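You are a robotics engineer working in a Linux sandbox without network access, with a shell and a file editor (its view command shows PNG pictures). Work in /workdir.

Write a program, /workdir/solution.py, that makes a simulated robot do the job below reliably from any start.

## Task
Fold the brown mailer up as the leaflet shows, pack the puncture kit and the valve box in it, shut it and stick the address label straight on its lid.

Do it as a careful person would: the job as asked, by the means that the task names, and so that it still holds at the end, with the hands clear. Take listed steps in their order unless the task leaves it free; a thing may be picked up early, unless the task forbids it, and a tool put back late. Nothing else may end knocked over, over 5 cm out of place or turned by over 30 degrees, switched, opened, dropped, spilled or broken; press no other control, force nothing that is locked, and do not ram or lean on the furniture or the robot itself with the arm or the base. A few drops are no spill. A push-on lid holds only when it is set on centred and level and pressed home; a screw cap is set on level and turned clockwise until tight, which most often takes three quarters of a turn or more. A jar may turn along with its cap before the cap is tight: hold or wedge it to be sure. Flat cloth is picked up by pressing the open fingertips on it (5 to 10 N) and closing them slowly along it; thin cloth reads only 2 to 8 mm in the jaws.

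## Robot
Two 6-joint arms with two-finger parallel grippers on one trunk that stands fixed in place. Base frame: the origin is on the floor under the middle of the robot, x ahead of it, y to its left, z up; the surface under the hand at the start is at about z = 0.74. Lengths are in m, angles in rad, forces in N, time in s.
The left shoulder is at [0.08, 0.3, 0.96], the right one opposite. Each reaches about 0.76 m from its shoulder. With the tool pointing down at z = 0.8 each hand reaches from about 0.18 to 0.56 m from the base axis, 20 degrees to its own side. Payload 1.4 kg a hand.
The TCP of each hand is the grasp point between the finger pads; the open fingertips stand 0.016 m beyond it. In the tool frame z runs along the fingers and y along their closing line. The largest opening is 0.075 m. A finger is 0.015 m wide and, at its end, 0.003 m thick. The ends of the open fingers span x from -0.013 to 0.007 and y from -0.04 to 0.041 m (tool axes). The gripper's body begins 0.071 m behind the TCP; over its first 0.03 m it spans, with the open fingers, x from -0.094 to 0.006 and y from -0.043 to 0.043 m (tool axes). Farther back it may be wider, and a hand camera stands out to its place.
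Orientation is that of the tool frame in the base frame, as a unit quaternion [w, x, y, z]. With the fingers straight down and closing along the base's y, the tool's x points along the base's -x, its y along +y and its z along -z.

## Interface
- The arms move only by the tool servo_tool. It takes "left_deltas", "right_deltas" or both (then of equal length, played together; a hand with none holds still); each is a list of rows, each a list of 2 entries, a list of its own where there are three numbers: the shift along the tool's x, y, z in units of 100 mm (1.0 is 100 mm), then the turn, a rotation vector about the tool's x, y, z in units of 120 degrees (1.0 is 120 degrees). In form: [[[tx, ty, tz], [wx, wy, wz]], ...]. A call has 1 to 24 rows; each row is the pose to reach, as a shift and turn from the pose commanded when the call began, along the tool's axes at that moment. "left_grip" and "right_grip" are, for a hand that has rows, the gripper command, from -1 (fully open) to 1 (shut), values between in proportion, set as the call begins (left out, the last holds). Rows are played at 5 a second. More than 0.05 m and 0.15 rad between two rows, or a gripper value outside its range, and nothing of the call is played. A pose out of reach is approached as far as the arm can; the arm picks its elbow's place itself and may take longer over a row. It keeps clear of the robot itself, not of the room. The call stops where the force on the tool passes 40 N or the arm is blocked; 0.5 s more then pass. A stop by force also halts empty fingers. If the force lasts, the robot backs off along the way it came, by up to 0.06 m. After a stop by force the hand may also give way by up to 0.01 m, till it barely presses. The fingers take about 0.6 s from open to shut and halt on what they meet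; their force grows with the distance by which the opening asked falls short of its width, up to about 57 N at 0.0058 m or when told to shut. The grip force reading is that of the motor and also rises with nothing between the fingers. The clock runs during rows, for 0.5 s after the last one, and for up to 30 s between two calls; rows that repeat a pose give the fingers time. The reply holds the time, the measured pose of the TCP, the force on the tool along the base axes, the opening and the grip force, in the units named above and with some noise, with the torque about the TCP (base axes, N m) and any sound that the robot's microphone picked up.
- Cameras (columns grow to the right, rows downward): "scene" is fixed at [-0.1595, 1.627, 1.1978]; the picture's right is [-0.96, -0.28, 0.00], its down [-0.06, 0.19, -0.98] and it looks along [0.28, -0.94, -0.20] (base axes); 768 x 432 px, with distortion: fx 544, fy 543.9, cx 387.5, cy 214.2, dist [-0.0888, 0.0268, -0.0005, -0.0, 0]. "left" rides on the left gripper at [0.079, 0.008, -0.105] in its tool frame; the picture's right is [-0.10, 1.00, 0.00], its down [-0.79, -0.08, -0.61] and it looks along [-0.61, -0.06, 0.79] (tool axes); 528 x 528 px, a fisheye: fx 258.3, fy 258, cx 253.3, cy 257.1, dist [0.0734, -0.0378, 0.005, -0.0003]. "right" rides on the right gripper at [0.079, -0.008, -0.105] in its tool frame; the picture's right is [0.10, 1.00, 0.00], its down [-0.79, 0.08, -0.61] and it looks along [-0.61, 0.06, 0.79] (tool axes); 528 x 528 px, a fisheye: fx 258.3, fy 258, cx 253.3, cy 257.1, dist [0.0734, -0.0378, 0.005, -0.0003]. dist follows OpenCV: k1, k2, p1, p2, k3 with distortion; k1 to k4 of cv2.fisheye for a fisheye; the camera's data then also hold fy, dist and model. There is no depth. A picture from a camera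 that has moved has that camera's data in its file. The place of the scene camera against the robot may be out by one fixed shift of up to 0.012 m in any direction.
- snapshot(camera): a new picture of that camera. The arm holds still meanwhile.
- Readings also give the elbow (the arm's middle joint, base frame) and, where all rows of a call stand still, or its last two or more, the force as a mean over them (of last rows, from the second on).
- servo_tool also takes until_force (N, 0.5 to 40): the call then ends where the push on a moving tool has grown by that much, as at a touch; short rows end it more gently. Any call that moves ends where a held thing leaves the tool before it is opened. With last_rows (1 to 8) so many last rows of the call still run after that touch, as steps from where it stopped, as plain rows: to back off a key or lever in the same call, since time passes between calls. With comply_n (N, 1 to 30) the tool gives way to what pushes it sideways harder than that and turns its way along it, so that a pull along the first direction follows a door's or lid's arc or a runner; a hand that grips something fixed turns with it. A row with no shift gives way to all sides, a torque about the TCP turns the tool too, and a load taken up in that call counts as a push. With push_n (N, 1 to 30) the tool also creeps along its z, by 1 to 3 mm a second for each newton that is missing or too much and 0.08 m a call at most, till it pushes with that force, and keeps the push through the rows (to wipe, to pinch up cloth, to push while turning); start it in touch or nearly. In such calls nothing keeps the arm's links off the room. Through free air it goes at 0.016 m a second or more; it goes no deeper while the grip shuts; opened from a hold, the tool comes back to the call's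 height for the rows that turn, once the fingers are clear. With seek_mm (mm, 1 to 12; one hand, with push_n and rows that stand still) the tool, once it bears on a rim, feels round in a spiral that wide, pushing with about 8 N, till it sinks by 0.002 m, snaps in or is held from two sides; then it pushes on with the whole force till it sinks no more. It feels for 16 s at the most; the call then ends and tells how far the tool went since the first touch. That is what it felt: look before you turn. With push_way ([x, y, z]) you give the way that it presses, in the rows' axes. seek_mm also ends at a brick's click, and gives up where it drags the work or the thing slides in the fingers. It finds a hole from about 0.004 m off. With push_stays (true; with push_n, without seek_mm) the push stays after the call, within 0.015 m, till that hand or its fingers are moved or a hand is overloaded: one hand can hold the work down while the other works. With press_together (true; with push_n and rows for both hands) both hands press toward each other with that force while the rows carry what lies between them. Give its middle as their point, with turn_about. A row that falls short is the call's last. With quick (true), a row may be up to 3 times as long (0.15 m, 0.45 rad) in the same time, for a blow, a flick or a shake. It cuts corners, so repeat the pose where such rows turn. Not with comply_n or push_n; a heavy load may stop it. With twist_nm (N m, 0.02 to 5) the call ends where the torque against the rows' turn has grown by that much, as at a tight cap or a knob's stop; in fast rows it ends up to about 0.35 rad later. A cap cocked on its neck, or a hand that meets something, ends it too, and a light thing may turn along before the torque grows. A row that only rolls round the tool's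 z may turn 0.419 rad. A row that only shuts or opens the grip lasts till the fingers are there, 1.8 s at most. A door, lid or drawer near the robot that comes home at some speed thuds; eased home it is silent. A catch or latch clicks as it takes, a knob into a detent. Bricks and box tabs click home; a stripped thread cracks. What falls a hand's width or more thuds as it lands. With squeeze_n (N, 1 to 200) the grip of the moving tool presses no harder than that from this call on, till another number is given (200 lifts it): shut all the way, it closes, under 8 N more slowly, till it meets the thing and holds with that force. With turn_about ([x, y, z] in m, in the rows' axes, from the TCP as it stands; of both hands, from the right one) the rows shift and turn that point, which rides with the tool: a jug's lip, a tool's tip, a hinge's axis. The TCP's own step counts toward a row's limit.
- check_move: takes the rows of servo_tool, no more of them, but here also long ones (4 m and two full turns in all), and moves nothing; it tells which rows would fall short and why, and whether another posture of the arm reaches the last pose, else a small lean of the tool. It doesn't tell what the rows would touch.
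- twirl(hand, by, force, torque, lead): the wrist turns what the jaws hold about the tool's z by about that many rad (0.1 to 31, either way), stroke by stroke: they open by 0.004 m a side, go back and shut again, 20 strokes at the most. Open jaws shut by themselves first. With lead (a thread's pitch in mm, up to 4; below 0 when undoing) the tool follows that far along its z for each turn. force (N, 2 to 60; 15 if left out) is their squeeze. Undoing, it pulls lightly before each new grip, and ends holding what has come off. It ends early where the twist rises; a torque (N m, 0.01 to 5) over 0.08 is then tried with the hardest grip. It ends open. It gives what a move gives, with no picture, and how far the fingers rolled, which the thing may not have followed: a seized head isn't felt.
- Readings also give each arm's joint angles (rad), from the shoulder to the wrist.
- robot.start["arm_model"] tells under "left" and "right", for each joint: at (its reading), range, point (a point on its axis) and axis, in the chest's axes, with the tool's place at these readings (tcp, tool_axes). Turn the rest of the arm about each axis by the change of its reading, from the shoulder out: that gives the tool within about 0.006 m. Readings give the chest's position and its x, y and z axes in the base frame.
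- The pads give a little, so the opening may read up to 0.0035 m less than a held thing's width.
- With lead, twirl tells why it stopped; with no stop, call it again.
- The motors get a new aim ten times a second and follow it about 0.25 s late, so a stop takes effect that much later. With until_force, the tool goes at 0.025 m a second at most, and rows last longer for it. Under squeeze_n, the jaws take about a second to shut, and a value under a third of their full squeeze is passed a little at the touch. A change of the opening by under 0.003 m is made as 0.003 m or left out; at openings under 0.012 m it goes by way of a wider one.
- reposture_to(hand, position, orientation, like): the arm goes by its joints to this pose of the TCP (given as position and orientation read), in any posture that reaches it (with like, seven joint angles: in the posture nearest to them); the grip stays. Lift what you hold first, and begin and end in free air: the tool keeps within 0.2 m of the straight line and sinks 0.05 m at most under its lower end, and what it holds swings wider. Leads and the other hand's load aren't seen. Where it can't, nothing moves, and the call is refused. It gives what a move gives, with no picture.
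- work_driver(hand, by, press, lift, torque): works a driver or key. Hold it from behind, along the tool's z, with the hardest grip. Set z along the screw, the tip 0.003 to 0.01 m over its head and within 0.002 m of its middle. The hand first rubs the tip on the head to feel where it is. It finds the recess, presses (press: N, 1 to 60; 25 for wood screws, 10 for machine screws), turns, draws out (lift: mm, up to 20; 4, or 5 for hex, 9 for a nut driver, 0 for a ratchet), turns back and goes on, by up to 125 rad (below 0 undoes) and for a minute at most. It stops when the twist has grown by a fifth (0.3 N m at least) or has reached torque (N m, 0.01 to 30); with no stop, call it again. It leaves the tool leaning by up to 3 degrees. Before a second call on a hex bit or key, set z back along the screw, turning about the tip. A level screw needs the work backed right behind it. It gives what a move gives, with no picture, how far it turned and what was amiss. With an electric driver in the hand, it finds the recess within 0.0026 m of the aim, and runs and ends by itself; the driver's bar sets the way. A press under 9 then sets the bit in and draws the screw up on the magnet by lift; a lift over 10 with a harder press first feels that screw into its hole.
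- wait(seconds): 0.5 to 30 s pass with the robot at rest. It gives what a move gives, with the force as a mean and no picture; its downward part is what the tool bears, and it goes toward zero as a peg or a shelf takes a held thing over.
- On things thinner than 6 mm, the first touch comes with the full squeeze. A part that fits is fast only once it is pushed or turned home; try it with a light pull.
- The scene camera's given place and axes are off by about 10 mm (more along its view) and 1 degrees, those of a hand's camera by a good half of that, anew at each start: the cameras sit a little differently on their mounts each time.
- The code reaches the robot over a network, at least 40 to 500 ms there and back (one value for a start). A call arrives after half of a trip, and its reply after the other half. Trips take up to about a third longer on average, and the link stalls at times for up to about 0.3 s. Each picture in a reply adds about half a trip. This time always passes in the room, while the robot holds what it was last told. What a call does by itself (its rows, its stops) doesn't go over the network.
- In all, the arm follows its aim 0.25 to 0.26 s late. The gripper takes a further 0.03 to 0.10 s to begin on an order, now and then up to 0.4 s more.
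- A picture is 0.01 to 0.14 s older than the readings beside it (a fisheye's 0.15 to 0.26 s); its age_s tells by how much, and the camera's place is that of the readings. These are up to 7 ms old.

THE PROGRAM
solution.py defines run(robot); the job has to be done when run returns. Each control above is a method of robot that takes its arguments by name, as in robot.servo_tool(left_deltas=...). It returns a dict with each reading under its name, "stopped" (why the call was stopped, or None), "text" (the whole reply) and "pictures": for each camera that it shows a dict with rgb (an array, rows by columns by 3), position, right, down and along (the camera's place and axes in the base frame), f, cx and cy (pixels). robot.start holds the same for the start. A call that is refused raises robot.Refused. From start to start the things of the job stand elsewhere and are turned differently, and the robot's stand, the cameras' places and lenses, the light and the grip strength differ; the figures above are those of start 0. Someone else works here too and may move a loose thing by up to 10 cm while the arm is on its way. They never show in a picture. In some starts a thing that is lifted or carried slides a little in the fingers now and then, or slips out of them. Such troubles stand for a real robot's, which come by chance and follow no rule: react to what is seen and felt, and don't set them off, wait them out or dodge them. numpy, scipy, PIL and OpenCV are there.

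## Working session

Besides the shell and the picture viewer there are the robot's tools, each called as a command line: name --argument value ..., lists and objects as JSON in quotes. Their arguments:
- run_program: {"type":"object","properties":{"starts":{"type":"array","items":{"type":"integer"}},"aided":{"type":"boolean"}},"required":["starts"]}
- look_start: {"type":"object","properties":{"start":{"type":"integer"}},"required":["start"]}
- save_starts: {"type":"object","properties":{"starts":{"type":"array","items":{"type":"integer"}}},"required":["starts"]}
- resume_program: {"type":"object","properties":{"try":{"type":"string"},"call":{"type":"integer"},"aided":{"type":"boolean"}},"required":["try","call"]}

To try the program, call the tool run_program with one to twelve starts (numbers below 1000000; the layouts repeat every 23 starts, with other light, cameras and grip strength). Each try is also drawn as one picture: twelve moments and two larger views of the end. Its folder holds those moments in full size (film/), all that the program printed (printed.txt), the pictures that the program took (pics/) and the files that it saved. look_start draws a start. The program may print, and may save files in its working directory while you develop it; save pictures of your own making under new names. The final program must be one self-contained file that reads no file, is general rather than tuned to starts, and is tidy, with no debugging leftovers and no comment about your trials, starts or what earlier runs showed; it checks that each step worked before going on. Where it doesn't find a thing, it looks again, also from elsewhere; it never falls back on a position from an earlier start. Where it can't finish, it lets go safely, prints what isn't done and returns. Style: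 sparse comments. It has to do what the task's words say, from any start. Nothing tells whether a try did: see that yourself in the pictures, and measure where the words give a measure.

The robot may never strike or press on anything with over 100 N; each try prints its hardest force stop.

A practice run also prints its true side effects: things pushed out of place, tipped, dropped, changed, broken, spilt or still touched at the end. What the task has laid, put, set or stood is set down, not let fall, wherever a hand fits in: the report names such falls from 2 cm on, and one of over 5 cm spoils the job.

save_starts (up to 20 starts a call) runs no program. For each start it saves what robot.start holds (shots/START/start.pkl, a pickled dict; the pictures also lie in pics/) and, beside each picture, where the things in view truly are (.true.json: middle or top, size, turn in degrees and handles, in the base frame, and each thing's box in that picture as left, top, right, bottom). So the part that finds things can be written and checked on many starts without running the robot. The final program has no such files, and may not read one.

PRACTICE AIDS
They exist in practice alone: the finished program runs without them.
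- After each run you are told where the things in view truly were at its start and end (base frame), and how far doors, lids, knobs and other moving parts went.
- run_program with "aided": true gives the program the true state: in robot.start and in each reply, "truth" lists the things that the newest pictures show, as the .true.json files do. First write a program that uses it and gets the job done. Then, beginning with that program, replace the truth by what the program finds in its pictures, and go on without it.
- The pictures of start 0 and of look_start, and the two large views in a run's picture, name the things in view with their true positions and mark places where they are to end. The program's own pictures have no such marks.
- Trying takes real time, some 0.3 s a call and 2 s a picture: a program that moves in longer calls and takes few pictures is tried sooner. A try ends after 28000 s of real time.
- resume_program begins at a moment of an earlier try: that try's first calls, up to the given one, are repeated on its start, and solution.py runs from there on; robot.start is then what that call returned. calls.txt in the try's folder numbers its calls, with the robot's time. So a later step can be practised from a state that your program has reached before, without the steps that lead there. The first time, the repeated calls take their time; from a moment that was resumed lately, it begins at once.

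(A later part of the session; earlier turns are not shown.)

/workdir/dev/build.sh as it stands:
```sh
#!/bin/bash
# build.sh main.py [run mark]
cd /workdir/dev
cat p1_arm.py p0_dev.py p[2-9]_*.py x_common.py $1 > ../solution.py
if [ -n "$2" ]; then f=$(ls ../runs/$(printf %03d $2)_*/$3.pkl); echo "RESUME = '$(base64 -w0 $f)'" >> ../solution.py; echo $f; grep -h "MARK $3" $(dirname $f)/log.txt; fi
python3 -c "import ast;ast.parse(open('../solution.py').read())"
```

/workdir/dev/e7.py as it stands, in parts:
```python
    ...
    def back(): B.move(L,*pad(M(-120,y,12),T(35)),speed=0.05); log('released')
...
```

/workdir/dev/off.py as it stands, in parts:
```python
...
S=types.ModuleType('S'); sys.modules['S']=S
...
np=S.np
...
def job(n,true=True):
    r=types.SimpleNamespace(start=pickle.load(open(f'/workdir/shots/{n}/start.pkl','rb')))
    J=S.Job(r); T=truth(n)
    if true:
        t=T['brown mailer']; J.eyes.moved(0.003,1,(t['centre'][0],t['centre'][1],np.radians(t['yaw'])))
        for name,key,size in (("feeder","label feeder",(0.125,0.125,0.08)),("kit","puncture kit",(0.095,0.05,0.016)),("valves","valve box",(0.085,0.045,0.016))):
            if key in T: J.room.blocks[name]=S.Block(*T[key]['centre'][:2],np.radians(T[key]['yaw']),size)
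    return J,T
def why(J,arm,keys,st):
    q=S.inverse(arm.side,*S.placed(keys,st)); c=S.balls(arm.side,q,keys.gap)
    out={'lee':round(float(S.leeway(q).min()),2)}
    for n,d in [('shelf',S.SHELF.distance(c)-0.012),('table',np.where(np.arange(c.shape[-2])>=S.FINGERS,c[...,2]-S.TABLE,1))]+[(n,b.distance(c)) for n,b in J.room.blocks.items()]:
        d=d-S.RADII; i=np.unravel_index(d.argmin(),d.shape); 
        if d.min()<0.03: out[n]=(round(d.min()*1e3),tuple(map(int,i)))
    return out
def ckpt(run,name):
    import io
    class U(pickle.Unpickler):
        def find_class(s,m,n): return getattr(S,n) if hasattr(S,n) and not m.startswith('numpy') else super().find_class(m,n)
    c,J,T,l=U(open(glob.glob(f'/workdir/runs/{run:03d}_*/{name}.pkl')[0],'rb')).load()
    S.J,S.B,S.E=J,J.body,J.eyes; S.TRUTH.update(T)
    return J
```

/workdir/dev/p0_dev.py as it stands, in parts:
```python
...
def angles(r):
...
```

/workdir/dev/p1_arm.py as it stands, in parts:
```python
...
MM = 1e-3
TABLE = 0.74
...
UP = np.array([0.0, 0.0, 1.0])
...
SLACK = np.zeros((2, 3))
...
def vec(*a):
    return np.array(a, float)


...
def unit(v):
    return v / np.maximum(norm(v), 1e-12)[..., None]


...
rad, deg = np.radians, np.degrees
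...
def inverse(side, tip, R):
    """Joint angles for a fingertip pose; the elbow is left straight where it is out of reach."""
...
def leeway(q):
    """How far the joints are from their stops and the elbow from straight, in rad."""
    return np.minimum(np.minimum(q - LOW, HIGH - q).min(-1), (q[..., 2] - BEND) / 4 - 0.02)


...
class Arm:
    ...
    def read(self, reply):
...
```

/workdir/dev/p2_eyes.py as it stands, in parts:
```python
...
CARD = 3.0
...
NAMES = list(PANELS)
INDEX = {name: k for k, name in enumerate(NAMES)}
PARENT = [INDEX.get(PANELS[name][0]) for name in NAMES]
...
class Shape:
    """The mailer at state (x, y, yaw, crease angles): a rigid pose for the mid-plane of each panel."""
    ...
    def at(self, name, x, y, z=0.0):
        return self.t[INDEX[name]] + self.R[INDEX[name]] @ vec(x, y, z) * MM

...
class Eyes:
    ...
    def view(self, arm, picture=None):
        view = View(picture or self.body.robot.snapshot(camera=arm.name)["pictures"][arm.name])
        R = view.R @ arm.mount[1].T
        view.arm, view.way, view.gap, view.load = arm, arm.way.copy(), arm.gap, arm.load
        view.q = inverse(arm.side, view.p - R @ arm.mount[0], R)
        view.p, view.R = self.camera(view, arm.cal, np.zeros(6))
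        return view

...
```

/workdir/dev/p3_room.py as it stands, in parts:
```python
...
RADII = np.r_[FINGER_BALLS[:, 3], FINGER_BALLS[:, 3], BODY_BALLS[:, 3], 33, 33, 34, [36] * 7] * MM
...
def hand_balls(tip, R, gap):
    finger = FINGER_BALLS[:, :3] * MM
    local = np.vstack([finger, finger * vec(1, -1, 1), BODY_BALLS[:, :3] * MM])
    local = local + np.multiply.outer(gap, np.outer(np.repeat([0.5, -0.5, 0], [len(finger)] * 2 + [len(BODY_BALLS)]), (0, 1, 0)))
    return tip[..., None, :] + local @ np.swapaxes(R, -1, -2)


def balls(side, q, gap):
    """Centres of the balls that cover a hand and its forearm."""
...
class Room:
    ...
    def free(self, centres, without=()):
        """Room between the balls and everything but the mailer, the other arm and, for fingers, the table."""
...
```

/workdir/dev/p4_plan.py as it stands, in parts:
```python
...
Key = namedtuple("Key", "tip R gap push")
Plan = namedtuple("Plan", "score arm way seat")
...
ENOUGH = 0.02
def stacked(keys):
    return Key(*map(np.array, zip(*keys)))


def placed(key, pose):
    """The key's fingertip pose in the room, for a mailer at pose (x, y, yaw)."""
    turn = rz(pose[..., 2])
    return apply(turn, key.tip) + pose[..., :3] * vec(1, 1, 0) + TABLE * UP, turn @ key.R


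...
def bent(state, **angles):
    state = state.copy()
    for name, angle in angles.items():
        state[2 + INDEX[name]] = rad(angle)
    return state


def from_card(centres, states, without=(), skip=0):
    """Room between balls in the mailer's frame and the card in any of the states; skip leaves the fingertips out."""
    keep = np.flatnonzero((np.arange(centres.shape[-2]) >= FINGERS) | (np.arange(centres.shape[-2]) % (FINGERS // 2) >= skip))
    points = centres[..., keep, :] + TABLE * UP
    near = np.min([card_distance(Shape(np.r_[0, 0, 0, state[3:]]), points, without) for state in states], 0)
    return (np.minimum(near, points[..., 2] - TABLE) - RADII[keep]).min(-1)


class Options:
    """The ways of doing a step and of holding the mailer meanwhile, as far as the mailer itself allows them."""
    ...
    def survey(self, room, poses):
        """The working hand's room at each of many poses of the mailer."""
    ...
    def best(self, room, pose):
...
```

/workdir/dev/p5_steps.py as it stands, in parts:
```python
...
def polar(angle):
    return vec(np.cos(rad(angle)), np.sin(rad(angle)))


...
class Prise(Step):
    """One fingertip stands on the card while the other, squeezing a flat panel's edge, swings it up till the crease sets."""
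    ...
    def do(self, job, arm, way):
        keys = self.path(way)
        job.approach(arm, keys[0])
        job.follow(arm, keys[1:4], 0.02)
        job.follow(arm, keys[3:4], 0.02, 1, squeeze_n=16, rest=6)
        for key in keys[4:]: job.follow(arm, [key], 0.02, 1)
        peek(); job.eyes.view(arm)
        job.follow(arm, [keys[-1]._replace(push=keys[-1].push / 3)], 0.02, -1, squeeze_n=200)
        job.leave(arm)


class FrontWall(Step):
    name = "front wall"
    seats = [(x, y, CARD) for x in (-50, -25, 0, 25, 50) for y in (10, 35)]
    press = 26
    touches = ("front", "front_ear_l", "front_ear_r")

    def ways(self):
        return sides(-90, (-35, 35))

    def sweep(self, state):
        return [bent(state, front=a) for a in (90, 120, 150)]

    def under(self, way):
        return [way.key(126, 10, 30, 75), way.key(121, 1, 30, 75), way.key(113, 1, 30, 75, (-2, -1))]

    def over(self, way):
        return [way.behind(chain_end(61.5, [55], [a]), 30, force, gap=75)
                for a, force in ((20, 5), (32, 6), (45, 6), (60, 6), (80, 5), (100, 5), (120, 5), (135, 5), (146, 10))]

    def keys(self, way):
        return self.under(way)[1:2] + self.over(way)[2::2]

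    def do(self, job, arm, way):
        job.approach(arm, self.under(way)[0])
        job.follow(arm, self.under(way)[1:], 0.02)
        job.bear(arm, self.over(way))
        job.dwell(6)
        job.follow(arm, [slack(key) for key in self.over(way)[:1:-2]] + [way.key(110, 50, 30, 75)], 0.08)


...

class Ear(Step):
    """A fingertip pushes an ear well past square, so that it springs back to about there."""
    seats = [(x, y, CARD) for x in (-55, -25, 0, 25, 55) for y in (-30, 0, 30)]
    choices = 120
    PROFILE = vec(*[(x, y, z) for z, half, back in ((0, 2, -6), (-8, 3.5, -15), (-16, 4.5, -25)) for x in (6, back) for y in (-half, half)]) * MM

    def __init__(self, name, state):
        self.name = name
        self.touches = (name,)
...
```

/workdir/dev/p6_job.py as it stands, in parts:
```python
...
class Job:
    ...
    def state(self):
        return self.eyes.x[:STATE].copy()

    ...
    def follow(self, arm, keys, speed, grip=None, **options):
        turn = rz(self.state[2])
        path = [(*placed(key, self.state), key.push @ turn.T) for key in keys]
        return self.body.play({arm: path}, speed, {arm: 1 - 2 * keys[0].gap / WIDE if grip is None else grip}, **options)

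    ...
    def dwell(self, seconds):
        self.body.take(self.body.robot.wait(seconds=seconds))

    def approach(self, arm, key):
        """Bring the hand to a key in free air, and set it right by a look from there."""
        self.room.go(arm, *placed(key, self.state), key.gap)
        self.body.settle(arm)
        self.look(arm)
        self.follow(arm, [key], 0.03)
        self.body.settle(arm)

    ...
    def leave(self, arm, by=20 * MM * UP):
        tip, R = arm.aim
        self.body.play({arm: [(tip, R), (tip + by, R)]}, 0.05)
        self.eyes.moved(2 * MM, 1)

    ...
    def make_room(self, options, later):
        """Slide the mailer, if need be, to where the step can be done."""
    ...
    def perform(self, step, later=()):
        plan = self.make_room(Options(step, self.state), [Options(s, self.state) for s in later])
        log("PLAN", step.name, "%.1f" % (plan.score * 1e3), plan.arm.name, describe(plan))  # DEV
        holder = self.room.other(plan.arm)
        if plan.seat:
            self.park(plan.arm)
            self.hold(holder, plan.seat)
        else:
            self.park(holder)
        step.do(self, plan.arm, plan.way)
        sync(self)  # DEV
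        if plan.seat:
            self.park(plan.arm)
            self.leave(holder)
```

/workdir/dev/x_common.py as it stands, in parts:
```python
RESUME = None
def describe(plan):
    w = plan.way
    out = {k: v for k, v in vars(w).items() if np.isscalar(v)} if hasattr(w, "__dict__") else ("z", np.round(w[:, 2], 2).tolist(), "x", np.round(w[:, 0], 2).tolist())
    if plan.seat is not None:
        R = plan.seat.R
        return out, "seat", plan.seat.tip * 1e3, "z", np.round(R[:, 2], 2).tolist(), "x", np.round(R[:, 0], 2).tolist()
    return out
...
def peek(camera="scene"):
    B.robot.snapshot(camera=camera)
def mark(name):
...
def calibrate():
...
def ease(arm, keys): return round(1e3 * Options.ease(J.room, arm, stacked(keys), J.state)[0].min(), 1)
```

View /workdir/tmp/a.png

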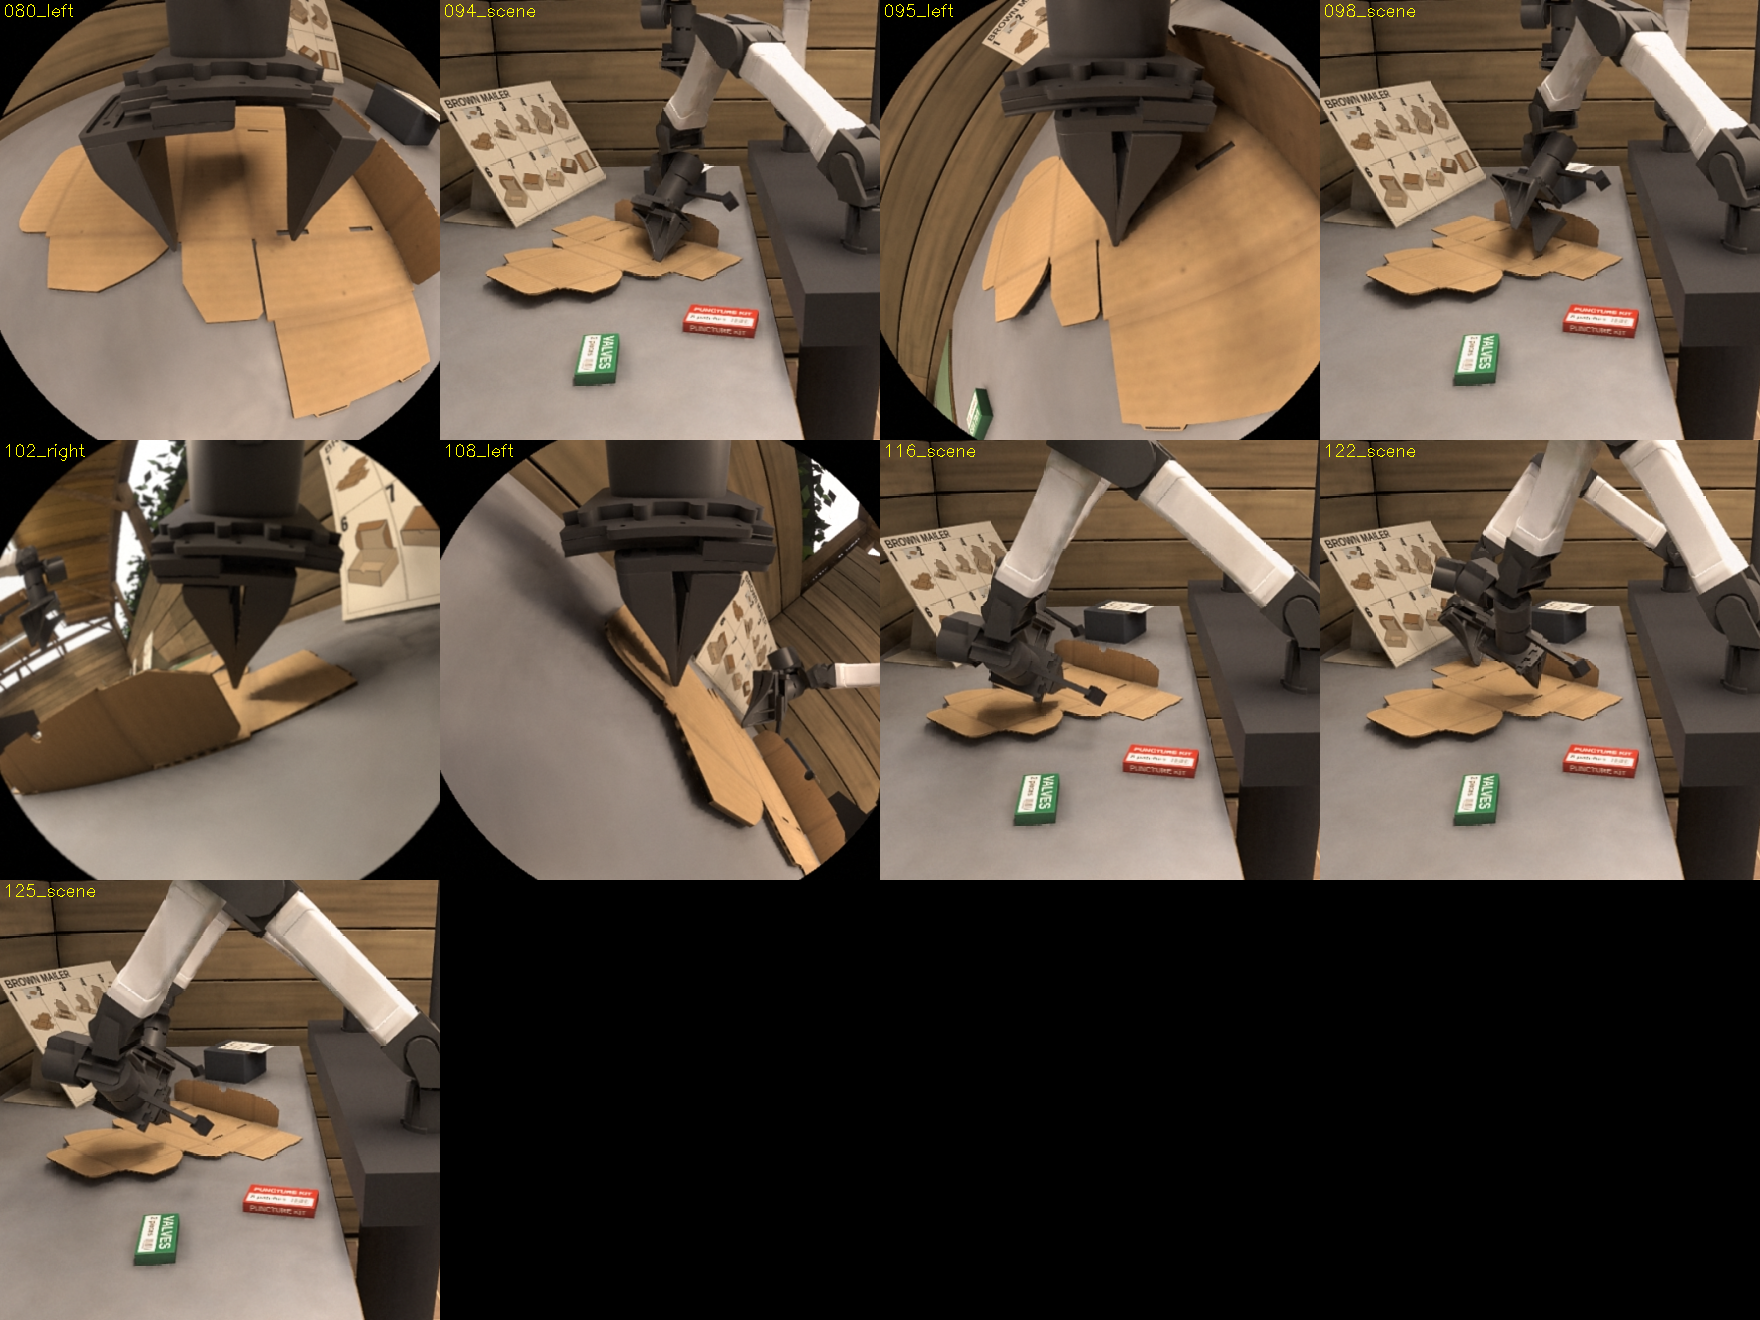

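```bash
cd /workdir/dev; cp -r /workdir/dev /workdir/dev_bak1; python3 - <<'E'
s=open('p5_steps.py').read()
a=s.index('class FrontWall'); b=s.index('class Ear(')
new='''def local_shape(state):
    return Shape(np.r_[0, 0, 0, state[3:]])


class Wall(Step):
    """The hand pinches a raised ear and turns the wall by it, well past square; the table holds the base back."""

    def __init__(self, wall, state):
        self.name, self.state = wall, state
        self.ears = [wall + end for end in ("_ear_l", "_ear_r") if state[2 + INDEX[wall + end]] > rad(10)]

    def ways(self):
        return list(product(self.ears, (38, 45, 55), (42, 52), (-10, 10, 35)))

    def merit(self, way):
        return -1e-4 * (abs(way[1] - 45) + abs(way[3] - 10) / 4) - 3e-4 * (way[2] - 42)

    def states(self, way):
        ear, _, first, middle = way
        return [bent(self.state, **{self.name: a, ear: np.interp(a, (0, 30, 90, 146), (first, first, middle, -22))})
                for a in (0, 15, 30, 50, 70, 90, 105, 120, 135, 146)]

    def grasp(self, way, state):
        ear, slant = way[:2]
        sign = vec(1 if ear[-1] == "r" else -1, 1 if ear[0] == "b" else -1, 0)
        z, x = -sign * vec(*polar(slant), 0), sign * vec(*polar(slant + 90), 0)
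        shape = local_shape(state)
        return Key(shape.at(ear, *sign * vec(119, 86, 0)) - TABLE * UP, shape.R[INDEX[ear]] @ np.c_[x, np.cross(z, x), z], 3 * MM, SLACK)

    def scoop(self, way):
        key = self.grasp(way, self.states(way)[0])
        down = key.R[:, 1] * -np.sign(key.R[2, 1])
        out = unit(down * vec(1, 1, 0))
        end = key.tip + 16 * MM * down
        end = key.tip + (5 * MM - end[2]) * UP + (abs(self.edge(way)) - 0.019 - end @ out) * out
        return [Key(end + 0.028 * out + 0.012 * UP, key.R, 0.032, SLACK), Key(end + 0.02 * out, key.R, 0.032, SLACK), Key(end, key.R, 0.032, SLACK)]

    def edge(self, way):
        return 0.08 + 0.0567 * np.cos(self.state[2 + INDEX[way[0]]])

    def keys(self, way):
        return self.scoop(way)[::2] + [self.grasp(way, state) for state in self.states(way)]

    def room(self, centres, state):
        return np.array([min(ENOUGH, 8 * MM + 2 * min(from_card(c, [s], way[:1], skip=6) for c, s in zip(balls_, [state] * 2 + self.states(way))))
                         for way, balls_ in zip(self.ways(), centres)])

    def do(self, job, arm, way):
        scoop, arc = self.scoop(way), self.keys(way)[2:]
        job.approach(arm, scoop[0])
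        job.follow(arm, scoop[1:], 0.02)
        peek(); job.eyes.view(arm)
        job.follow(arm, scoop[-1:], 0.02, 1, squeeze_n=200, rest=5)
        peek(); job.eyes.view(arm)
        for k, key in enumerate(arc):
            job.follow(arm, [key], 0.05, 1)
            if k in (3, 5, 9): peek()
        job.dwell(6)
        job.eyes.view(arm)
        job.follow(arm, arc[:4:-1], 0.05, 1)
        job.follow(arm, [arc[5]._replace(gap=0.03)], 0.05)
        job.leave(arm, -0.04 * arm.aim[1][:, 2])


'''
s=s[:a]+new+s[b:]
s=s.replace("for key in keys[4:]: job.follow(arm, [key], 0.02, 1)","for part in (keys[4:8], keys[8:]): job.follow(arm, part, 0.04, 1)")
open('p5_steps.py','w').write(s)
E
cat > e15.py <<'E'
def main():
    if not RESUME: calibrate(); mark("cal")
    todo = [None, None, ("eared", lambda: Prise("back_ear_l", 180, 80, 56.7, (-82,), 52)), ("back", lambda: Wall("back", J.state))]
    for name, make in todo[J.n:UPTO]:
        J.perform(make()); J.n += 1; mark(name)
UPTO = 4
E
./build.sh e15.py 31 front
cat > /tmp/t.py <<'E'
exec(open('/workdir/dev/off.py').read())
J=ckpt(31,'front'); st=J.state
p=S.Options(S.Prise("back_ear_l", 180, 80, 56.7, (-82,), 52),st).best(J.room,st); print(p.score,p.arm.name,S.describe(p))
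st=S.bent(st,back_ear_l=22); w=S.Wall("back",st); t=time.time(); o=S.Options(w,st); print(time.time()-t,o.merit*1e3)
p=o.best(J.room,st); print(p.score,p.arm.name,p.way)
for k in w.scoop(p.way)+w.keys(p.way)[2:]: print(k.tip*1e3,np.round(-k.R[:,2],2).tolist(),why(J,p.arm,S.stacked([k]),st))
E
python3 /tmp/t.py
```

```text
../runs/031_start13/front.pkl
MARK front 57
0.021795019938174634 right {'flip': -1, 'along': -82, 'pitch': 20}
0.19962453842163086 [20.  19.5 17.  16.5  1.3  0.6  0.1  0. ]
-0.07690069833827909 right ('back_ear_l', 45, 52, 10)
[-129.    86.    26.9] [-0.44, 0.71, 0.56] {'lee': -0.71, 'shelf': (15, (0, 54))}
[-121.    86.    14.9] [-0.44, 0.71, 0.56] {'lee': -0.69, 'shelf': (12, (0, 54)), 'table': (25, (0, 41))}
[-101.    86.    14.9] [-0.44, 0.71, 0.56] {'lee': -0.69, 'shelf': (16, (0, 54)), 'table': (25, (0, 41))}
[-104.    86.    32.2] [-0.44, 0.71, 0.56] {'lee': -0.71, 'shelf': (22, (0, 54))}
[-104.    77.2   37.5] [-0.44, 0.54, 0.72] {'lee': -0.54}
[-104.    67.4   40.4] [-0.44, 0.33, 0.84] {'lee': -0.37}
[-110.7   58.9   35.7] [-0.56, 0.12, 0.82] {'lee': -0.0, 'shelf': (23, (0, 46))}
[-115.6   55.    29.9] [-0.65, -0.03, 0.76] {'lee': 0.17, 'shelf': (-18, (0, 46))}
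[-118.4   54.7   26. ] [-0.7, -0.12, 0.71] {'lee': 0.16, 'shelf': (-29, (0, 46)), 'table': (26, (0, 26))}
[-119.    54.2   24.9] [-0.71, -0.2, 0.68] {'lee': 0.18, 'shelf': (-33, (0, 46)), 'table': (17, (0, 28))}
[-118.7   53.4   25.1] [-0.7, -0.28, 0.66] {'lee': 0.21, 'shelf': (-34, (0, 46)), 'table': (17, (0, 28))}
[-117.5   51.6   26.3] [-0.68, -0.36, 0.64] {'lee': 0.25, 'shelf': (-34, (0, 46)), 'table': (27, (0, 28))}
[-116.2   49.4   27.3] [-0.66, -0.44, 0.62] {'lee': 0.29, 'shelf': (-35, (0, 46))}
```

```bash
cd /workdir/dev; cat > /tmp/t.py <<'E'
exec(open('/workdir/dev/off.py').read())
J=ckpt(31,'front'); st=J.state
J.room.blocks={}
for wall in ("back",):
  s=S.bent(st,**{wall+"_ear_l":22,wall+"_ear_r":22}); w=S.Wall(wall,s); o=S.Options(w,s); print([(a[0][-1],)+a[1:] for a in o.ways],o.merit*1e3)
  for k in w.scoop(o.ways[0])+w.keys(o.ways[0])[2:]: print(np.round(-k.R[:,2],2).tolist(),why(J,J.body.left,S.stacked([k]),st))
  for y in (0,0.1):
    print('y',y)
    for x in np.arange(0.30,0.58,0.04):
        P=np.array([[x,y,np.radians(a)] for a in range(-180,180,15)])
        print('%.2f'%x,' '.join('%3d'%(v*1e3) for v in o.survey(J.room,P)))
  print('    ',' '.join('%3d'%(a%360) for a in range(-180,180,15)))
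E
python3 /tmp/t.py
```

```text
[('l', 45, 42, 10), ('r', 45, 42, 10), ('r', 45, 42, -10), ('l', 45, 42, -10), ('l', 45, 52, 10), ('r', 45, 52, 10), ('r', 45, 52, -10), ('l', 45, 52, -10), ('l', 38, 42, -10), ('r', 38, 42, -10), ('r', 55, 42, 10), ('l', 55, 42, 10), ('l', 55, 42, -10), ('r', 55, 42, -10), ('l', 55, 42, 35), ('r', 55, 42, 35)] [20.  20.  19.5 19.5 17.  17.  16.5 16.5  1.3  1.3  0.6  0.6  0.1  0.1  0.   0. ]
[-0.53, 0.71, 0.47] {'lee': -0.35, 'table': (28, (0, 41))}
[-0.53, 0.71, 0.47] {'lee': -0.32, 'table': (16, (0, 41))}
[-0.53, 0.71, 0.47] {'lee': -0.24, 'table': (16, (0, 41))}
[-0.53, 0.71, 0.47] {'lee': -0.26, 'table': (26, (0, 41))}
[-0.53, 0.56, 0.64] {'lee': -0.16}
[-0.53, 0.38, 0.76] {'lee': -0.1, 'shelf': (20, (0, 46))}
[-0.6, 0.17, 0.78] {'lee': -0.25, 'shelf': (-13, (0, 46))}
[-0.66, 0.01, 0.75] {'lee': -0.5, 'shelf': (-34, (0, 46))}
[-0.7, -0.12, 0.71] {'lee': -0.83, 'shelf': (-37, (0, 45)), 'table': (26, (0, 26))}
[-0.71, -0.2, 0.68] {'lee': -1.05, 'shelf': (-39, (0, 45)), 'table': (17, (0, 28))}
[-0.7, -0.28, 0.66] {'lee': -0.78, 'shelf': (-40, (0, 45)), 'table': (17, (0, 28))}
[-0.68, -0.36, 0.64] {'lee': -0.53, 'shelf': (-40, (0, 45)), 'table': (27, (0, 28))}
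[-0.66, -0.44, 0.62] {'lee': -0.38, 'shelf': (-45, (0, 46))}
y 0
0.30   0   0   0   0   0   0   0   0   0   0   0   0   0   0   0   0   0   0   0   0   0   0   0   0
0.34   0   0   0   0   0   0   0   0   0   0   0   0   0   0   0   0   2   0   0   0   2   0   0   0
0.38   0   0   0   0   0   0   0   0   0   0   0   0   0   0   0   0   0   7   0   7   0   0   0   0
0.42   0   0   0   0   0   0   0   0   0   0   0   0   0   0   0   0   0   4   0   4   0   0   0   0
0.46   0   0   0   0   0   0   0   0   0   0   0   0   0   0   0   0   0   0   0   0   0   0   0   0
0.50   0   0   0   0   0   0   0   0   0   0   0   0   0   0   0   0   0   0   0   0   0   0   0   0
0.54   0   0   0   0   0   0   0   0   0   0   0   0   0   0   0   0   0   0   0   0   0   0   0   0
y 0.1
0.30   0   0   0   0   0   0   0   0   0   0   0   0   0   0   0   0   0   0   0   0   0   0   0   0
0.34   0   0   0   0   0   0   0   0   0   0   0   0   0   0   0   0   0   0   0   0   2   0   0   0
0.38   0   0   0   0   0   0   0   0   0   0   0   0   0   0   0   0   0   8   0   0   0   0   0   0
0.42   0   0   0   0   0   0   0   0   0   0   0   0   0   0   0   0   0   0   2   0   0   0   0   0
0.46   0   0   0   0   0   0   0   0   0   0   0   0   0   0   0   0   0   0  12   0   0   0   0   0
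0.50   0   0   0   0   0   0   0   0   0   0   0   0   0   0   0   0   0   0   2   0   0   0   0   0
0.54   0   0   0   0   0   0   0   0   0   0   0   0   0   0   0   0   0   0   0   0   0   0   0   0
     180 195 210 225 240 255 270 285 300 315 330 345   0  15  30  45  60  75  90 105 120 135 150 165
```

```bash
cd /workdir/dev; python3 - <<'E'
s=open('p5_steps.py').read()
s=s.replace("product(self.ears, (38, 45, 55), (42, 52), (-10, 10, 35))","product(self.ears, (30, 38, 45, 55), (42, 55, 70), (-10, 10, 35, 55), (1, -1))")
s=s.replace("ear, _, first, middle = way","ear, _, first, middle, _ = way")
s=s.replace("sign * vec(*polar(slant + 90), 0)","sign * vec(*polar(slant + 90 * way[4]), 0)")
s=s.replace("return -1e-4 * (abs(way[1] - 45) + abs(way[3] - 10) / 4) - 3e-4 * (way[2] - 42)","return -1e-4 * (abs(way[3] - 10) / 4) - 1e-4 * (way[2] - 42)")
open('p5_steps.py','w').write(s)
E
./build.sh e15.py 31 front
cat > /tmp/t.py <<'E'
exec(open('/workdir/dev/off.py').read())
J=ckpt(31,'front'); st=J.state
J.room.blocks={}
def survey(o,poses):
    best=np.zeros(len(poses)); who=[None]*len(poses)
    for arm in J.body.arms:
        for k in range(len(o.ways)):
            keys=S.Key(*(a[k] for a in o.keys))
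            e=np.minimum(o.ease(J.room,arm,keys,poses[:,None])[0].min(-1),o.merit[k]*2)
            for i in np.flatnonzero(e>best): who[i]=(arm.name,o.ways[k])
            best=np.maximum(best,e)
    return best,who
for wall in ("back",):
  s=S.bent(st,**{wall+"_ear_l":22,wall+"_ear_r":22}); w=S.Wall(wall,s); w.choices=200; o=S.Options(w,s); print([(*a[1:],round(m*1e3)) for a,m in zip(o.ways,o.merit) if a[0][-1]=='r'])
  for y in (0,0.1):
    print('y',y)
    for x in np.arange(0.30,0.58,0.04):
        P=np.array([[x,y,np.radians(a)] for a in range(-180,180,15)])
        b,who=survey(o,P)
        print('%.2f'%x,' '.join('%3d'%(v*1e3) for v in b),who[b.argmax()])
  print('    ',' '.join('%3d'%(a%360) for a in range(-180,180,15)))
E
python3 /tmp/t.py
```

```text
../runs/031_start13/front.pkl
MARK front 57
[(45, 42, 10, 1, 20), (45, 42, -10, 1, 20), (45, 55, 10, 1, 19), (45, 55, -10, 1, 18), (45, 70, 10, 1, 17), (45, 70, -10, 1, 17), (38, 70, 10, -1, 4), (38, 70, -10, -1, 4), (38, 55, 10, -1, 3), (38, 55, -10, -1, 3), (38, 42, -10, 1, 2), (38, 42, 10, -1, 2), (55, 42, 10, 1, 2), (38, 42, -10, -1, 1), (55, 42, -10, 1, 1), (55, 42, 35, 1, 1), (38, 55, -10, 1, 1), (38, 42, 35, -1, 1), (55, 42, 55, 1, 1)]
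y 0
0.30   0   0   0   0   0   0   0   0   0   0   0   0   0   0   0   0   0   0   0   0   0   0   0   0 None
0.34   0   0   0   0   0   3   0   3   0   0   0   0   0   0   0   0   3   0   0   0   3   0   0   0 ('left', ('back_ear_r', 38, 42, -10, 1))
0.38   0   0   0   0   0   0   0   0   0   0   0   0   0   0   0   0   0   5   0   5   0   0   0   0 ('right', ('back_ear_l', 45, 55, 10, 1))
0.42   0   0   0   5   6   0   0   0   6   5   0   0   0   0   0   0   0   4   0   4   0   0   0   0 ('right', ('back_ear_r', 38, 55, 10, -1))
0.46   3   7   8   8   0   0   0   0   0   8   8   7   3   0   0   0   0   0   0   0   0   0   0   0 ('right', ('back_ear_r', 38, 70, 10, -1))
0.50   8   8   8   6   0   0   0   0   0   6   8   8   8   0   8   0   0   1   0   1   0   0   8   0 ('right', ('back_ear_r', 38, 70, 10, -1))
0.54   8   8   8   1   0   0   0   0   0   1   8   8   8   0   8   8   8   1   0   1   8   8   8   0 ('right', ('back_ear_r', 38, 70, 10, -1))
y 0.1
0.30   0   0   0   0   0   0   0   0   0   0   0   0   0   0   0   0   0   0   0   0   0   0   0   0 None
0.34   0   0   0   0   0   6   0   0   0   0   0   0   0   0   0   0   0   0   0   0   3   0   0   0 ('right', ('back_ear_r', 38, 55, 10, -1))
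0.38   0   0   0   0   8   0   0   0   0   0   0   0   0   0   0   0   0   8   0   0   0   0   0   0 ('left', ('back_ear_r', 45, 42, 10, 1))
0.42   0   0   0   8   6   0   0   0   0   0   0   0   0   0   0   0   0   0   3   0   0   0   0   0 ('right', ('back_ear_r', 38, 70, 10, -1))
0.46   1   8   8   8   1   0   0   0   0   8   8   2   0   0   0   0   0   0  12   0   0   0   0   0 ('left', ('back_ear_r', 45, 42, 10, 1))
0.50   1   8   8   6   0   0   0   0   0   6   8   8   8   7   0   1   0   8   3   0   0   0   8   8 ('right', ('back_ear_r', 38, 70, 10, -1))
0.54   3   8   8   1   0   0   0   0   0   0   8   8   8   8   0   8   8   8   0   0   8   8   8   8 ('right', ('back_ear_r', 38, 70, 10, -1))
     180 195 210 225 240 255 270 285 300 315 330 345   0  15  30  45  60  75  90 105 120 135 150 165
```

```bash
cd /workdir/dev; cat > /tmp/t.py <<'E'
exec(open('/workdir/dev/off.py').read())
from S import *
J=ckpt(31,'front'); st=J.state
J.room.blocks={}
TH=np.r_[0:141:10,146]; EP=np.arange(-40,101,10)
def table(wall,ear,state):
    sign = vec(1 if ear[-1] == "r" else -1, 1 if ear[0] == "b" else -1, 0)
    G=list(product((-20,-10,0,10,20,30,35,40,45,50,60,75,90),(1,-1)))
    loc=[];pt=[]
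    for slant,flip in G:
        z, x = -sign * vec(*polar(slant), 0), sign * vec(*polar(slant + 90*flip), 0)
        loc.append(np.c_[x, np.cross(z, x), z]); pt.append(sign*vec(*(vec(112,78)+10*polar(slant)),0)*MM)
    loc=np.array(loc);pt=np.array(pt)
    tip=np.zeros((len(G),len(TH),len(EP),3));R=np.zeros(tip.shape+(3,));room=np.zeros(tip.shape[:3])
    for i,a in enumerate(TH):
        for j,e in enumerate(EP):
            s=bent(state,**{wall:a,ear:e}); sh=local_shape(s); k=INDEX[ear]
            tip[:,i,j]=sh.t[k]+pt@sh.R[k].T-TABLE*UP; R[:,i,j]=sh.R[k]@loc
            room[:,i,j]=from_card(hand_balls(tip[:,i,j],R[:,i,j],np.full(len(G),0.003)),[s],(ear,),skip=1)
            if np.sin(rad(e))*np.cos(rad(a))*57<-2.5: room[:,i,j]=-1
    return G,tip,R,room
def reach(ok,i0,js):
    cur=np.zeros(ok.shape[:1]+ok.shape[2:],bool); cur[:,js]=ok[:,i0][:,js]; far=np.full(len(ok),-1)
    for i in range(i0,len(TH)):
        cur&=ok[:,i]
        for _ in range(8):
            n=cur.copy(); n[:,1:]|=cur[:,:-1]; n[:,:-1]|=cur[:,1:]; cur=n&ok[:,i]
        far[cur.any(1)]=i
    return far
for wall in ("back","front"):
  s=st if wall=="back" else bent(st,front=0)
  T={e:table(wall,wall+e,s) for e in ("_ear_l","_ear_r")}
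  print(wall)
  for y in (0.03,):
    for x in np.arange(0.30,0.58,0.05):
        row=[]
        for a in range(-180,180,15):
            pose=vec(x,y,rad(a)); res=[]
            for e,(G,tip,R,room) in T.items():
                oks=[]
                for arm in J.body.arms:
                    p,Rw=placed(Key(tip,R,0,0),pose); q=inverse(arm.side,p,Rw); ok=(leeway(q)>0.08)&(room>0.004)
                    c=balls(arm.side,q[ok],np.full(ok.sum(),0.003)); ok[ok]=J.room.free(c)>0.008; oks.append(ok)
                ok=np.concatenate(oks); rest=0;n=0;top=0
                while n<4:
                    i0=int(round(rest/10)); far=reach(ok,i0,slice(6,9) if n==0 else slice(4,9)).max()
                    if far<0 or TH[far]<=top: break
                    n+=1; top=TH[far]; rest=0.58*(top-12)
                    if top==146: break
                res.append((top,-n))
            top,n=max(res); row.append('%3d/%d'%(top,-n))
        print('%.2f'%x,' '.join(row))
  print('    ',' '.join('%5d'%(a%360) for a in range(-180,180,15)))
E
time python3 /tmp/t.py
```

```text
back
0.30   0/0   0/0   0/0  60/1  70/1 146/3 146/3 146/3  70/1  60/1   0/0   0/0   0/0 120/2 130/1 146/1 146/2  50/2   0/0  50/2 146/2 140/1 130/1 120/2
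0.35   0/0   0/0   0/0  90/2  90/2  90/2 146/3 146/2  90/2  90/2   0/0   0/0   0/0  70/1 120/2 140/1 146/1 146/2  20/1 146/2 140/1 140/1 120/2  60/1
0.40   0/0   0/0  90/2  90/2  90/2  90/2 146/4 146/3  90/2  90/2  90/2  80/1   0/0   0/0  70/2 130/1 130/1 140/1 146/3 146/1 130/1 130/1  70/2   0/0
0.45   0/0  90/1  90/2  90/2  90/2  90/2  70/3  90/2  90/2  90/2  90/2  90/2   0/0  10/1  60/2 110/2 130/1 130/1 140/2 130/1 130/1 110/2  50/1   0/0
0.50  90/1  90/1  90/2  90/2  90/2  90/3  50/2  90/3  90/2  90/2  90/2  90/1  90/1 130/2 130/2 130/2 120/1 130/1 130/1 120/1 110/1 120/2 120/2 120/2
0.55  90/1  90/1  90/2  90/2  90/3  70/3  40/1  70/3  90/3  90/2  90/2  90/1  90/1 100/1 130/1 120/1  90/1 120/1 120/1 110/1  90/1 110/1 110/1 120/1
       180   195   210   225   240   255   270   285   300   315   330   345     0    15    30    45    60    75    90   105   120   135   150   165
front
0.30   0/0 120/2 130/1 146/1 146/2  50/2   0/0  50/2 146/2 146/2 130/1 120/2   0/0   0/0   0/0 120/2 120/2 146/3 146/2 146/2 120/2 110/2   0/0   0/0
0.35   0/0 110/2 120/2 140/1 146/1 146/2  50/3 146/2 146/2 140/1 120/2 110/2   0/0   0/0   0/0 140/2 140/2 146/2 146/2 146/2 130/2 130/2   0/0   0/0
0.40   0/0   0/0 110/2 130/1 130/1 146/2 146/3 146/1 130/1 130/1 110/2   0/0   0/0   0/0 146/2 146/2 146/2 146/2 146/3 146/2 146/2 146/2 146/2 146/2
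0.45   0/0  10/1 100/2 110/2 146/3 146/2 146/2 146/2 146/4 146/4  90/2   0/0   0/0 146/2 146/2 146/2 146/2 146/2  70/3 146/2 146/2 146/2 146/2 146/2
0.50 146/2 146/2 146/2 146/2 146/2 146/2 146/2 146/2 146/2 146/2 146/2 146/2 146/2 146/2 146/2 146/2 146/2 146/3  50/2 146/3 146/2 146/2 146/2 146/2
0.55 146/2 146/2 146/2 146/2 146/2 146/2 140/2 146/2 146/2 146/2 146/2 146/2 146/2 146/2 146/2 146/2 146/3  70/3  40/1  70/3 146/3 146/2 146/2 146/2
       180   195   210   225   240   255   270   285   300   315   330   345     0    15    30    45    60    75    90   105   120   135   150   165
real	0m10.183s
user	0m9.089s
sys	0m0.562s
```

```bash
cd /workdir/dev; sed -i 's/pt.append(sign\*vec(\*(vec(112,78)+10\*polar(slant)),0)\*MM)/pt.append(sign*vec(*(vec(109,82)+15*polar(slant)),0)*MM)/; s/(-20,-10,0,10,20,30,35,40,45,50,60,75,90)/(-20,-10,0,10,20,30,34,38,42,50,60,75,90)/; s/(room>0.004)/(room>0.002)/' /tmp/t.py; python3 /tmp/t.py
```

```text
back
0.30   0/0   0/0   0/0  60/1  70/1 146/3 146/2 146/2  70/1  60/1   0/0   0/0   0/0 120/2 130/1 146/1 146/2  50/2   0/0  50/2 146/2 140/1 130/1 110/2
0.35   0/0   0/0  70/1  80/1 140/1 146/1 146/2 146/1 130/1  90/1  70/1   0/0   0/0  80/2 120/2 140/1 146/1 146/2  50/3 146/2 140/1 140/1 120/2  70/2
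0.40   0/0  70/1  90/1 146/1 146/1 146/2 146/2 146/2 146/1 140/1  90/1  80/1   0/0   0/0  70/2 120/1 130/1 146/1 146/3 146/1 130/1 120/1  70/2   0/0
0.45   0/0  90/1 146/1 146/1 146/1 146/2  70/3 146/2 146/1 146/1 146/1  90/1   0/0  10/1  60/2 110/2 146/4 146/3 146/1 146/3 130/1 110/2  50/1   0/0
0.50 146/1 146/1 146/1 146/1 146/2 146/3  50/1 146/4 146/2 146/1 146/1 146/1 146/1 146/2 146/2 146/2 146/2 146/2 146/2 146/2 146/2 146/2 146/3 146/1
0.55 146/1 146/1 146/1 146/1 146/2  70/3  50/2  70/3 146/2 146/1 146/1 146/1 146/1 146/2 146/1 146/1 146/1 146/1 146/2 146/2 146/1 146/1 146/1 146/1
       180   195   210   225   240   255   270   285   300   315   330   345     0    15    30    45    60    75    90   105   120   135   150   165
front
0.30   0/0 120/2 130/1 146/1 146/2  50/2   0/0  50/2 146/2 146/2 130/1 110/2   0/0   0/0   0/0 120/2 120/1 146/2 146/2 146/2 120/1 120/2   0/0   0/0
0.35   0/0 110/2 120/2 140/1 146/1 146/2  70/3 146/2 140/1 140/1 120/2 110/2   0/0   0/0 140/2 130/2 140/1 146/1 146/2 146/1 130/1 130/2 140/2   0/0
0.40   0/0   0/0 110/2 120/1 130/1 146/1 146/3 146/1 130/1 120/1 110/2   0/0   0/0 146/2 146/2 146/1 146/1 146/2 146/2 146/2 146/1 146/2 146/2 146/2
0.45   0/0  10/1 100/2 110/2 146/3 146/2 146/1 146/2 146/3 146/4  90/2   0/0   0/0 146/1 146/1 146/1 146/1 146/2  70/3 146/2 146/1 146/1 146/1 146/1
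0.50 146/1 146/2 146/2 146/2 146/2 146/2 146/2 146/2 146/2 146/2 146/2 146/1 146/1 146/1 146/1 146/1 146/2 146/3  50/1 146/4 146/2 146/1 146/1 146/1
0.55 146/1 146/1 146/1 146/1 146/1 146/1 146/2 146/2 146/1 146/1 146/1 146/1 146/1 146/1 146/1 146/1 146/2  70/3  50/2  70/3 146/2 146/1 146/1 146/1
       180   195   210   225   240   255   270   285   300   315   330   345     0    15    30    45    60    75    90   105   120   135   150   165
```

```bash
cd /workdir/dev; python3 - <<'E'
s=open('p5_steps.py').read()
a=s.index('class Wall('); b=s.index('class Ear(')
new='''def pinches(shape, name, points, slants, flips):
    """Keys that pinch a panel at points of the flat blank, the hand lying toward the slants."""
    k, flat = INDEX[name], np.zeros((len(slants), 1))
    z, x = -np.c_[polar(slants).T, flat], np.c_[polar(slants + 90 * flips).T, flat]
    tips = shape.t[k] + np.c_[points * MM, flat] @ shape.R[k].T - TABLE * UP
    return Key(tips, shape.R[k] @ np.stack([x, np.cross(z, x), z], -1), np.full(len(slants), CARD * MM), np.zeros((len(slants), 2, 3)))


def pick(keys, index):
    return Key(*(a[index] for a in keys))


def spring_back(angle):
    return 0.6 * (angle - 12)


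def widest_ways(ease, first):
    """For tables of ease by grasp, row and column: the tightest spot on the best way from the first row to each cell."""
    best, reach = np.empty_like(ease), first
    for i in range(ease.shape[1]):
        reach = np.minimum(reach, ease[:, i])
        for _ in range(4):
            beside = np.pad(reach, ((0, 0), (1, 1)), constant_values=-1)
            reach = np.maximum(reach, np.minimum(np.maximum(beside[:, 2:], beside[:, :-2]) - 2e-4, ease[:, i]))
        best[:, i] = reach
    return best


class Wall(Step):
    """The hand pinches a raised ear and turns the wall by it, well past square; the table holds the base back."""
    BENDS = np.arange(-40, 91, 10)
    SLANTS, FLIPS = np.array(list(product((-15, 0, 15, 28, 34, 39, 45, 55, 70), (1, -1)))).T
    FULL = 146

    def __init__(self, ear, state):
        self.ear, self.name = ear, NAMES[PARENT[INDEX[ear]]]
        self.state, rest = state, deg(state[2 + INDEX[self.name]])
        self.angles = np.linspace(rest, self.FULL, 2 + int((self.FULL - rest) / 10))
        cells = [self.cell(angle, bend) for angle in self.angles for bend in self.BENDS]
        shape = len(self.angles), len(self.BENDS), len(self.SLANTS)
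        self.keys = Key(*(np.moveaxis(a.reshape(shape + a.shape[2:]), 2, 0) for a in stacked([c[0] for c in cells])))
        self.merit = np.moveaxis(np.reshape([c[1] for c in cells], shape), 2, 0)
        self.entries, self.entry_merit = self.entry(max(deg(state[2 + INDEX[ear]]), 22 - rest))

    def grasps(self, state):
        sign = vec(1 if self.ear[-1] == "r" else -1, 1 if self.ear[0] == "b" else -1)
        ways = polar(self.SLANTS).T * sign
        return pinches(local_shape(state), self.ear, sign * vec(109, 82) + 15 * ways, deg(np.arctan2(ways[:, 1], ways[:, 0])),
                       self.FLIPS * sign.prod())

    def cell(self, angle, bend):
        state = bent(self.state, **{self.name: angle, self.ear: bend})
        keys = self.grasps(state)
        room = 6 * MM + 2 * from_card(hand_balls(*keys[:3]), [state], [self.ear], skip=1)
        digs_in = np.sin(rad(bend)) * np.cos(rad(angle)) < -0.045
        return keys, np.minimum(room, 0.03) - 1e-4 * abs(bend) - digs_in

    def entry(self, bend):
        """Open jaws round the ear as it stands, turned as for each bend; and the same, backed off."""
        state = bent(self.state, **{self.ear: bend})
        real = self.grasps(state)
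        R = self.keys.R[:, 0]
        tip = (real.tip - 7 * MM * real.R[..., 2])[:, None] + 7 * MM * R[..., 2]
        tip = np.stack([tip - 0.03 * R[..., 2], tip], -2)
        keys = Key(tip, np.stack([R, R], 2), np.full(tip.shape[:-1], 0.026), np.zeros(tip.shape[:-1] + (2, 3)))
        centres = hand_balls(*keys[:3])
        room = np.minimum(6 * MM + 2 * from_card(centres, [state], [self.ear], skip=3), 0.02 + 4 * (centres[..., 2] - RADII[:centres.shape[-2]]).min(-1))
        return keys, np.minimum(room.min(-1), ENOUGH) - 2e-4 * np.abs(self.BENDS - bend) - (np.abs(self.BENDS - bend) > 29)

    def options(self, state):
        return self

    @staticmethod
    def ease(room, arm, keys, merit, pose):
        q = inverse(arm.side, *placed(keys, pose))
        ease = np.minimum(merit, 0.1 * leeway(q))
        some = ease > 0
        ease[some] = np.minimum(ease[some], room.free(balls(arm.side, q[some], keys.gap[some])))
        return ease

    def best(self, room, pose):
        """The first of the fewest grasps that get the wall there."""
        tables = [(self.ease(room, arm, self.keys, self.merit, pose), self.ease(room, arm, self.entries, self.entry_merit[..., None], pose).min(-1))
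                  for arm in room.body.arms]
        ease, first = map(np.concatenate, zip(*tables))
        worth = np.full(len(self.angles), -1.0)
        worth[-1] = 1
        again = np.where((self.BENDS > -10) & (self.BENDS < 70), ENOUGH, -1)
        for _ in range(2):
            onward = [np.minimum(widest_ways(ease[:, i:], again).max((0, 2)), worth[i:]).max() - 2 * MM for i in range(len(self.angles) * 2 // 3)]
            worth[:-1] = np.interp(spring_back(self.angles[:-1]), self.angles[:len(onward)], onward, left=-1)
            worth[:-1] -= self.angles[:-1] < self.angles[0] / 0.6 + 35
        ways = widest_ways(ease, first)
        score = np.minimum(ways, worth[:, None]) + 0.05 * ways + 1e-6 * self.angles[:, None]
        g, i, j = np.unravel_index(score.argmax(), score.shape)
        top, path = score[g, i, j], [(i, j)]
        while i > 0:
            i, j = i - 1, (np.minimum(ways[g, i - 1], [ease[g, i, min(j, k):max(j, k) + 1].min() for k in range(len(self.BENDS))])
                           + 0.05 * ease[g, i - 1] - 1e-4 * (np.arange(len(self.BENDS)) - j) ** 2).argmax()
            path.insert(0, (i, j))
        start = np.minimum(first[g], ease[g, 0]) - 2e-4 * np.abs(np.arange(len(self.BENDS)) - j)
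        return Plan(top, room.body.arms[g // len(self.SLANTS)], (g % len(self.SLANTS), [(0, start.argmax())] + path), None)

    def do(self, job, arm, way):
        grasp, path = way
        outside, inside = (pick(self.entries, (grasp, path[0][1], k)) for k in (0, 1))
        arc = [pick(self.keys, (grasp, *cell)) for cell in path]
        job.approach(arm, outside)
        job.follow(arm, [inside], 0.02)
        peek(); job.eyes.view(arm)
        job.follow(arm, [inside._replace(tip=(inside.tip + arc[0].tip) / 2, gap=0.012)], 0.02)
        job.follow(arm, arc[:1], 0.02, 1, squeeze_n=200, rest=4)
        peek(); job.eyes.view(arm)
        for k, key in enumerate(arc[1:]):
            job.follow(arm, [key], 0.05, 1)
            if k in (5, 9): peek()
        job.dwell(6)
        peek(); job.eyes.view(arm)
        rest = spring_back(self.angles[path[-1][0]])
        back = [key for key, (i, _) in zip(arc, path) if self.angles[i] > rest - 5][::-1]
        job.follow(arm, back, 0.05, 1)
        job.follow(arm, [back[-1]._replace(gap=0.03)], 0.05, rest=3)
        job.leave(arm, -0.035 * arm.aim[1][:, 2])


'''
s=s[:a]+new+s[b:]
s=s.replace("    def merit(self, way):\n        return -1e-4 * abs(way.pitch)","    def options(self, state):\n        return Options(self, state)\n\n    def merit(self, way):\n        return -1e-4 * abs(way.pitch)")
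open('p5_steps.py','w').write(s)
s=open('p6_job.py').read()
s=s.replace("self.make_room(Options(step, self.state), [Options(s, self.state) for s in later])","step.options(self.state).best(self.room, self.state)")
open('p6_job.py','w').write(s)
s=open('x_common.py').read()
s=s.replace("    w = plan.way\n","    w = plan.way\n    if isinstance(w, tuple): return Wall.SLANTS[w[0]], Wall.FLIPS[w[0]], [(int(i), int(Wall.BENDS[j])) for i, j in w[1]]\n")
open('x_common.py','w').write(s)
E
cat > e15.py <<'E'
def main():
    if not RESUME: calibrate(); mark("cal")
    todo = [None, None, ("eared", lambda: Prise("back_ear_r", 0, 80, 56.7, (82,), 52)), ("back", lambda: Wall("back_ear_r", J.state)), ("back2", lambda: Wall("back_ear_r", J.state))]
    for name, make in todo[J.n:UPTO]:
        J.perform(make()); J.n += 1; mark(name)
UPTO = 4
E
./build.sh e15.py 31 front
cat > /tmp/t.py <<'E'
exec(open('/workdir/dev/off.py').read())
J=ckpt(31,'front'); st=J.state
p=S.Options(S.Prise("back_ear_r", 0, 80, 56.7, (82,), 52),st).best(J.room,st); print(p.score,p.arm.name,S.describe(p))
t=time.time(); w=S.Wall("back_ear_r",st);  print(time.time()-t)
t=time.time(); p=w.best(J.room,st); print(time.time()-t,p.score,p.arm.name,S.describe(p))
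print(w.entry_merit.max(1)*1e3)
print(st[:2],J.room.blocks['feeder'].centre*1e3)
J.room.blocks={}
p=w.best(J.room,st); print(p.score,p.arm.name,S.describe(p))
E
python3 /tmp/t.py
```

```text
../runs/031_start13/front.pkl
MARK front 57
0.017410786837420363 right {'flip': 1, 'along': 82, 'pitch': 20}
0.5266716480255127
0.030988454818725586 -0.028596884221428795 right (np.int64(-15), np.int64(-1), [(0, 50), (0, 90), (1, 80), (2, 70), (3, 80), (4, 90), (5, 90)])
[ 16.7  18.4  18.4  18.4  18.4  18.4  17.8  16.4  16.4  13.5  16.4  -2.2  16.4 -28.7  -6.2 -91.2 -64.8 -99.7]
[ 0.4 -0. ] [ 340. -335.  780.]
-0.028596884221428795 right (np.int64(-15), np.int64(-1), [(0, 50), (0, 90), (1, 80), (2, 70), (3, 80), (4, 90), (5, 90)])
```

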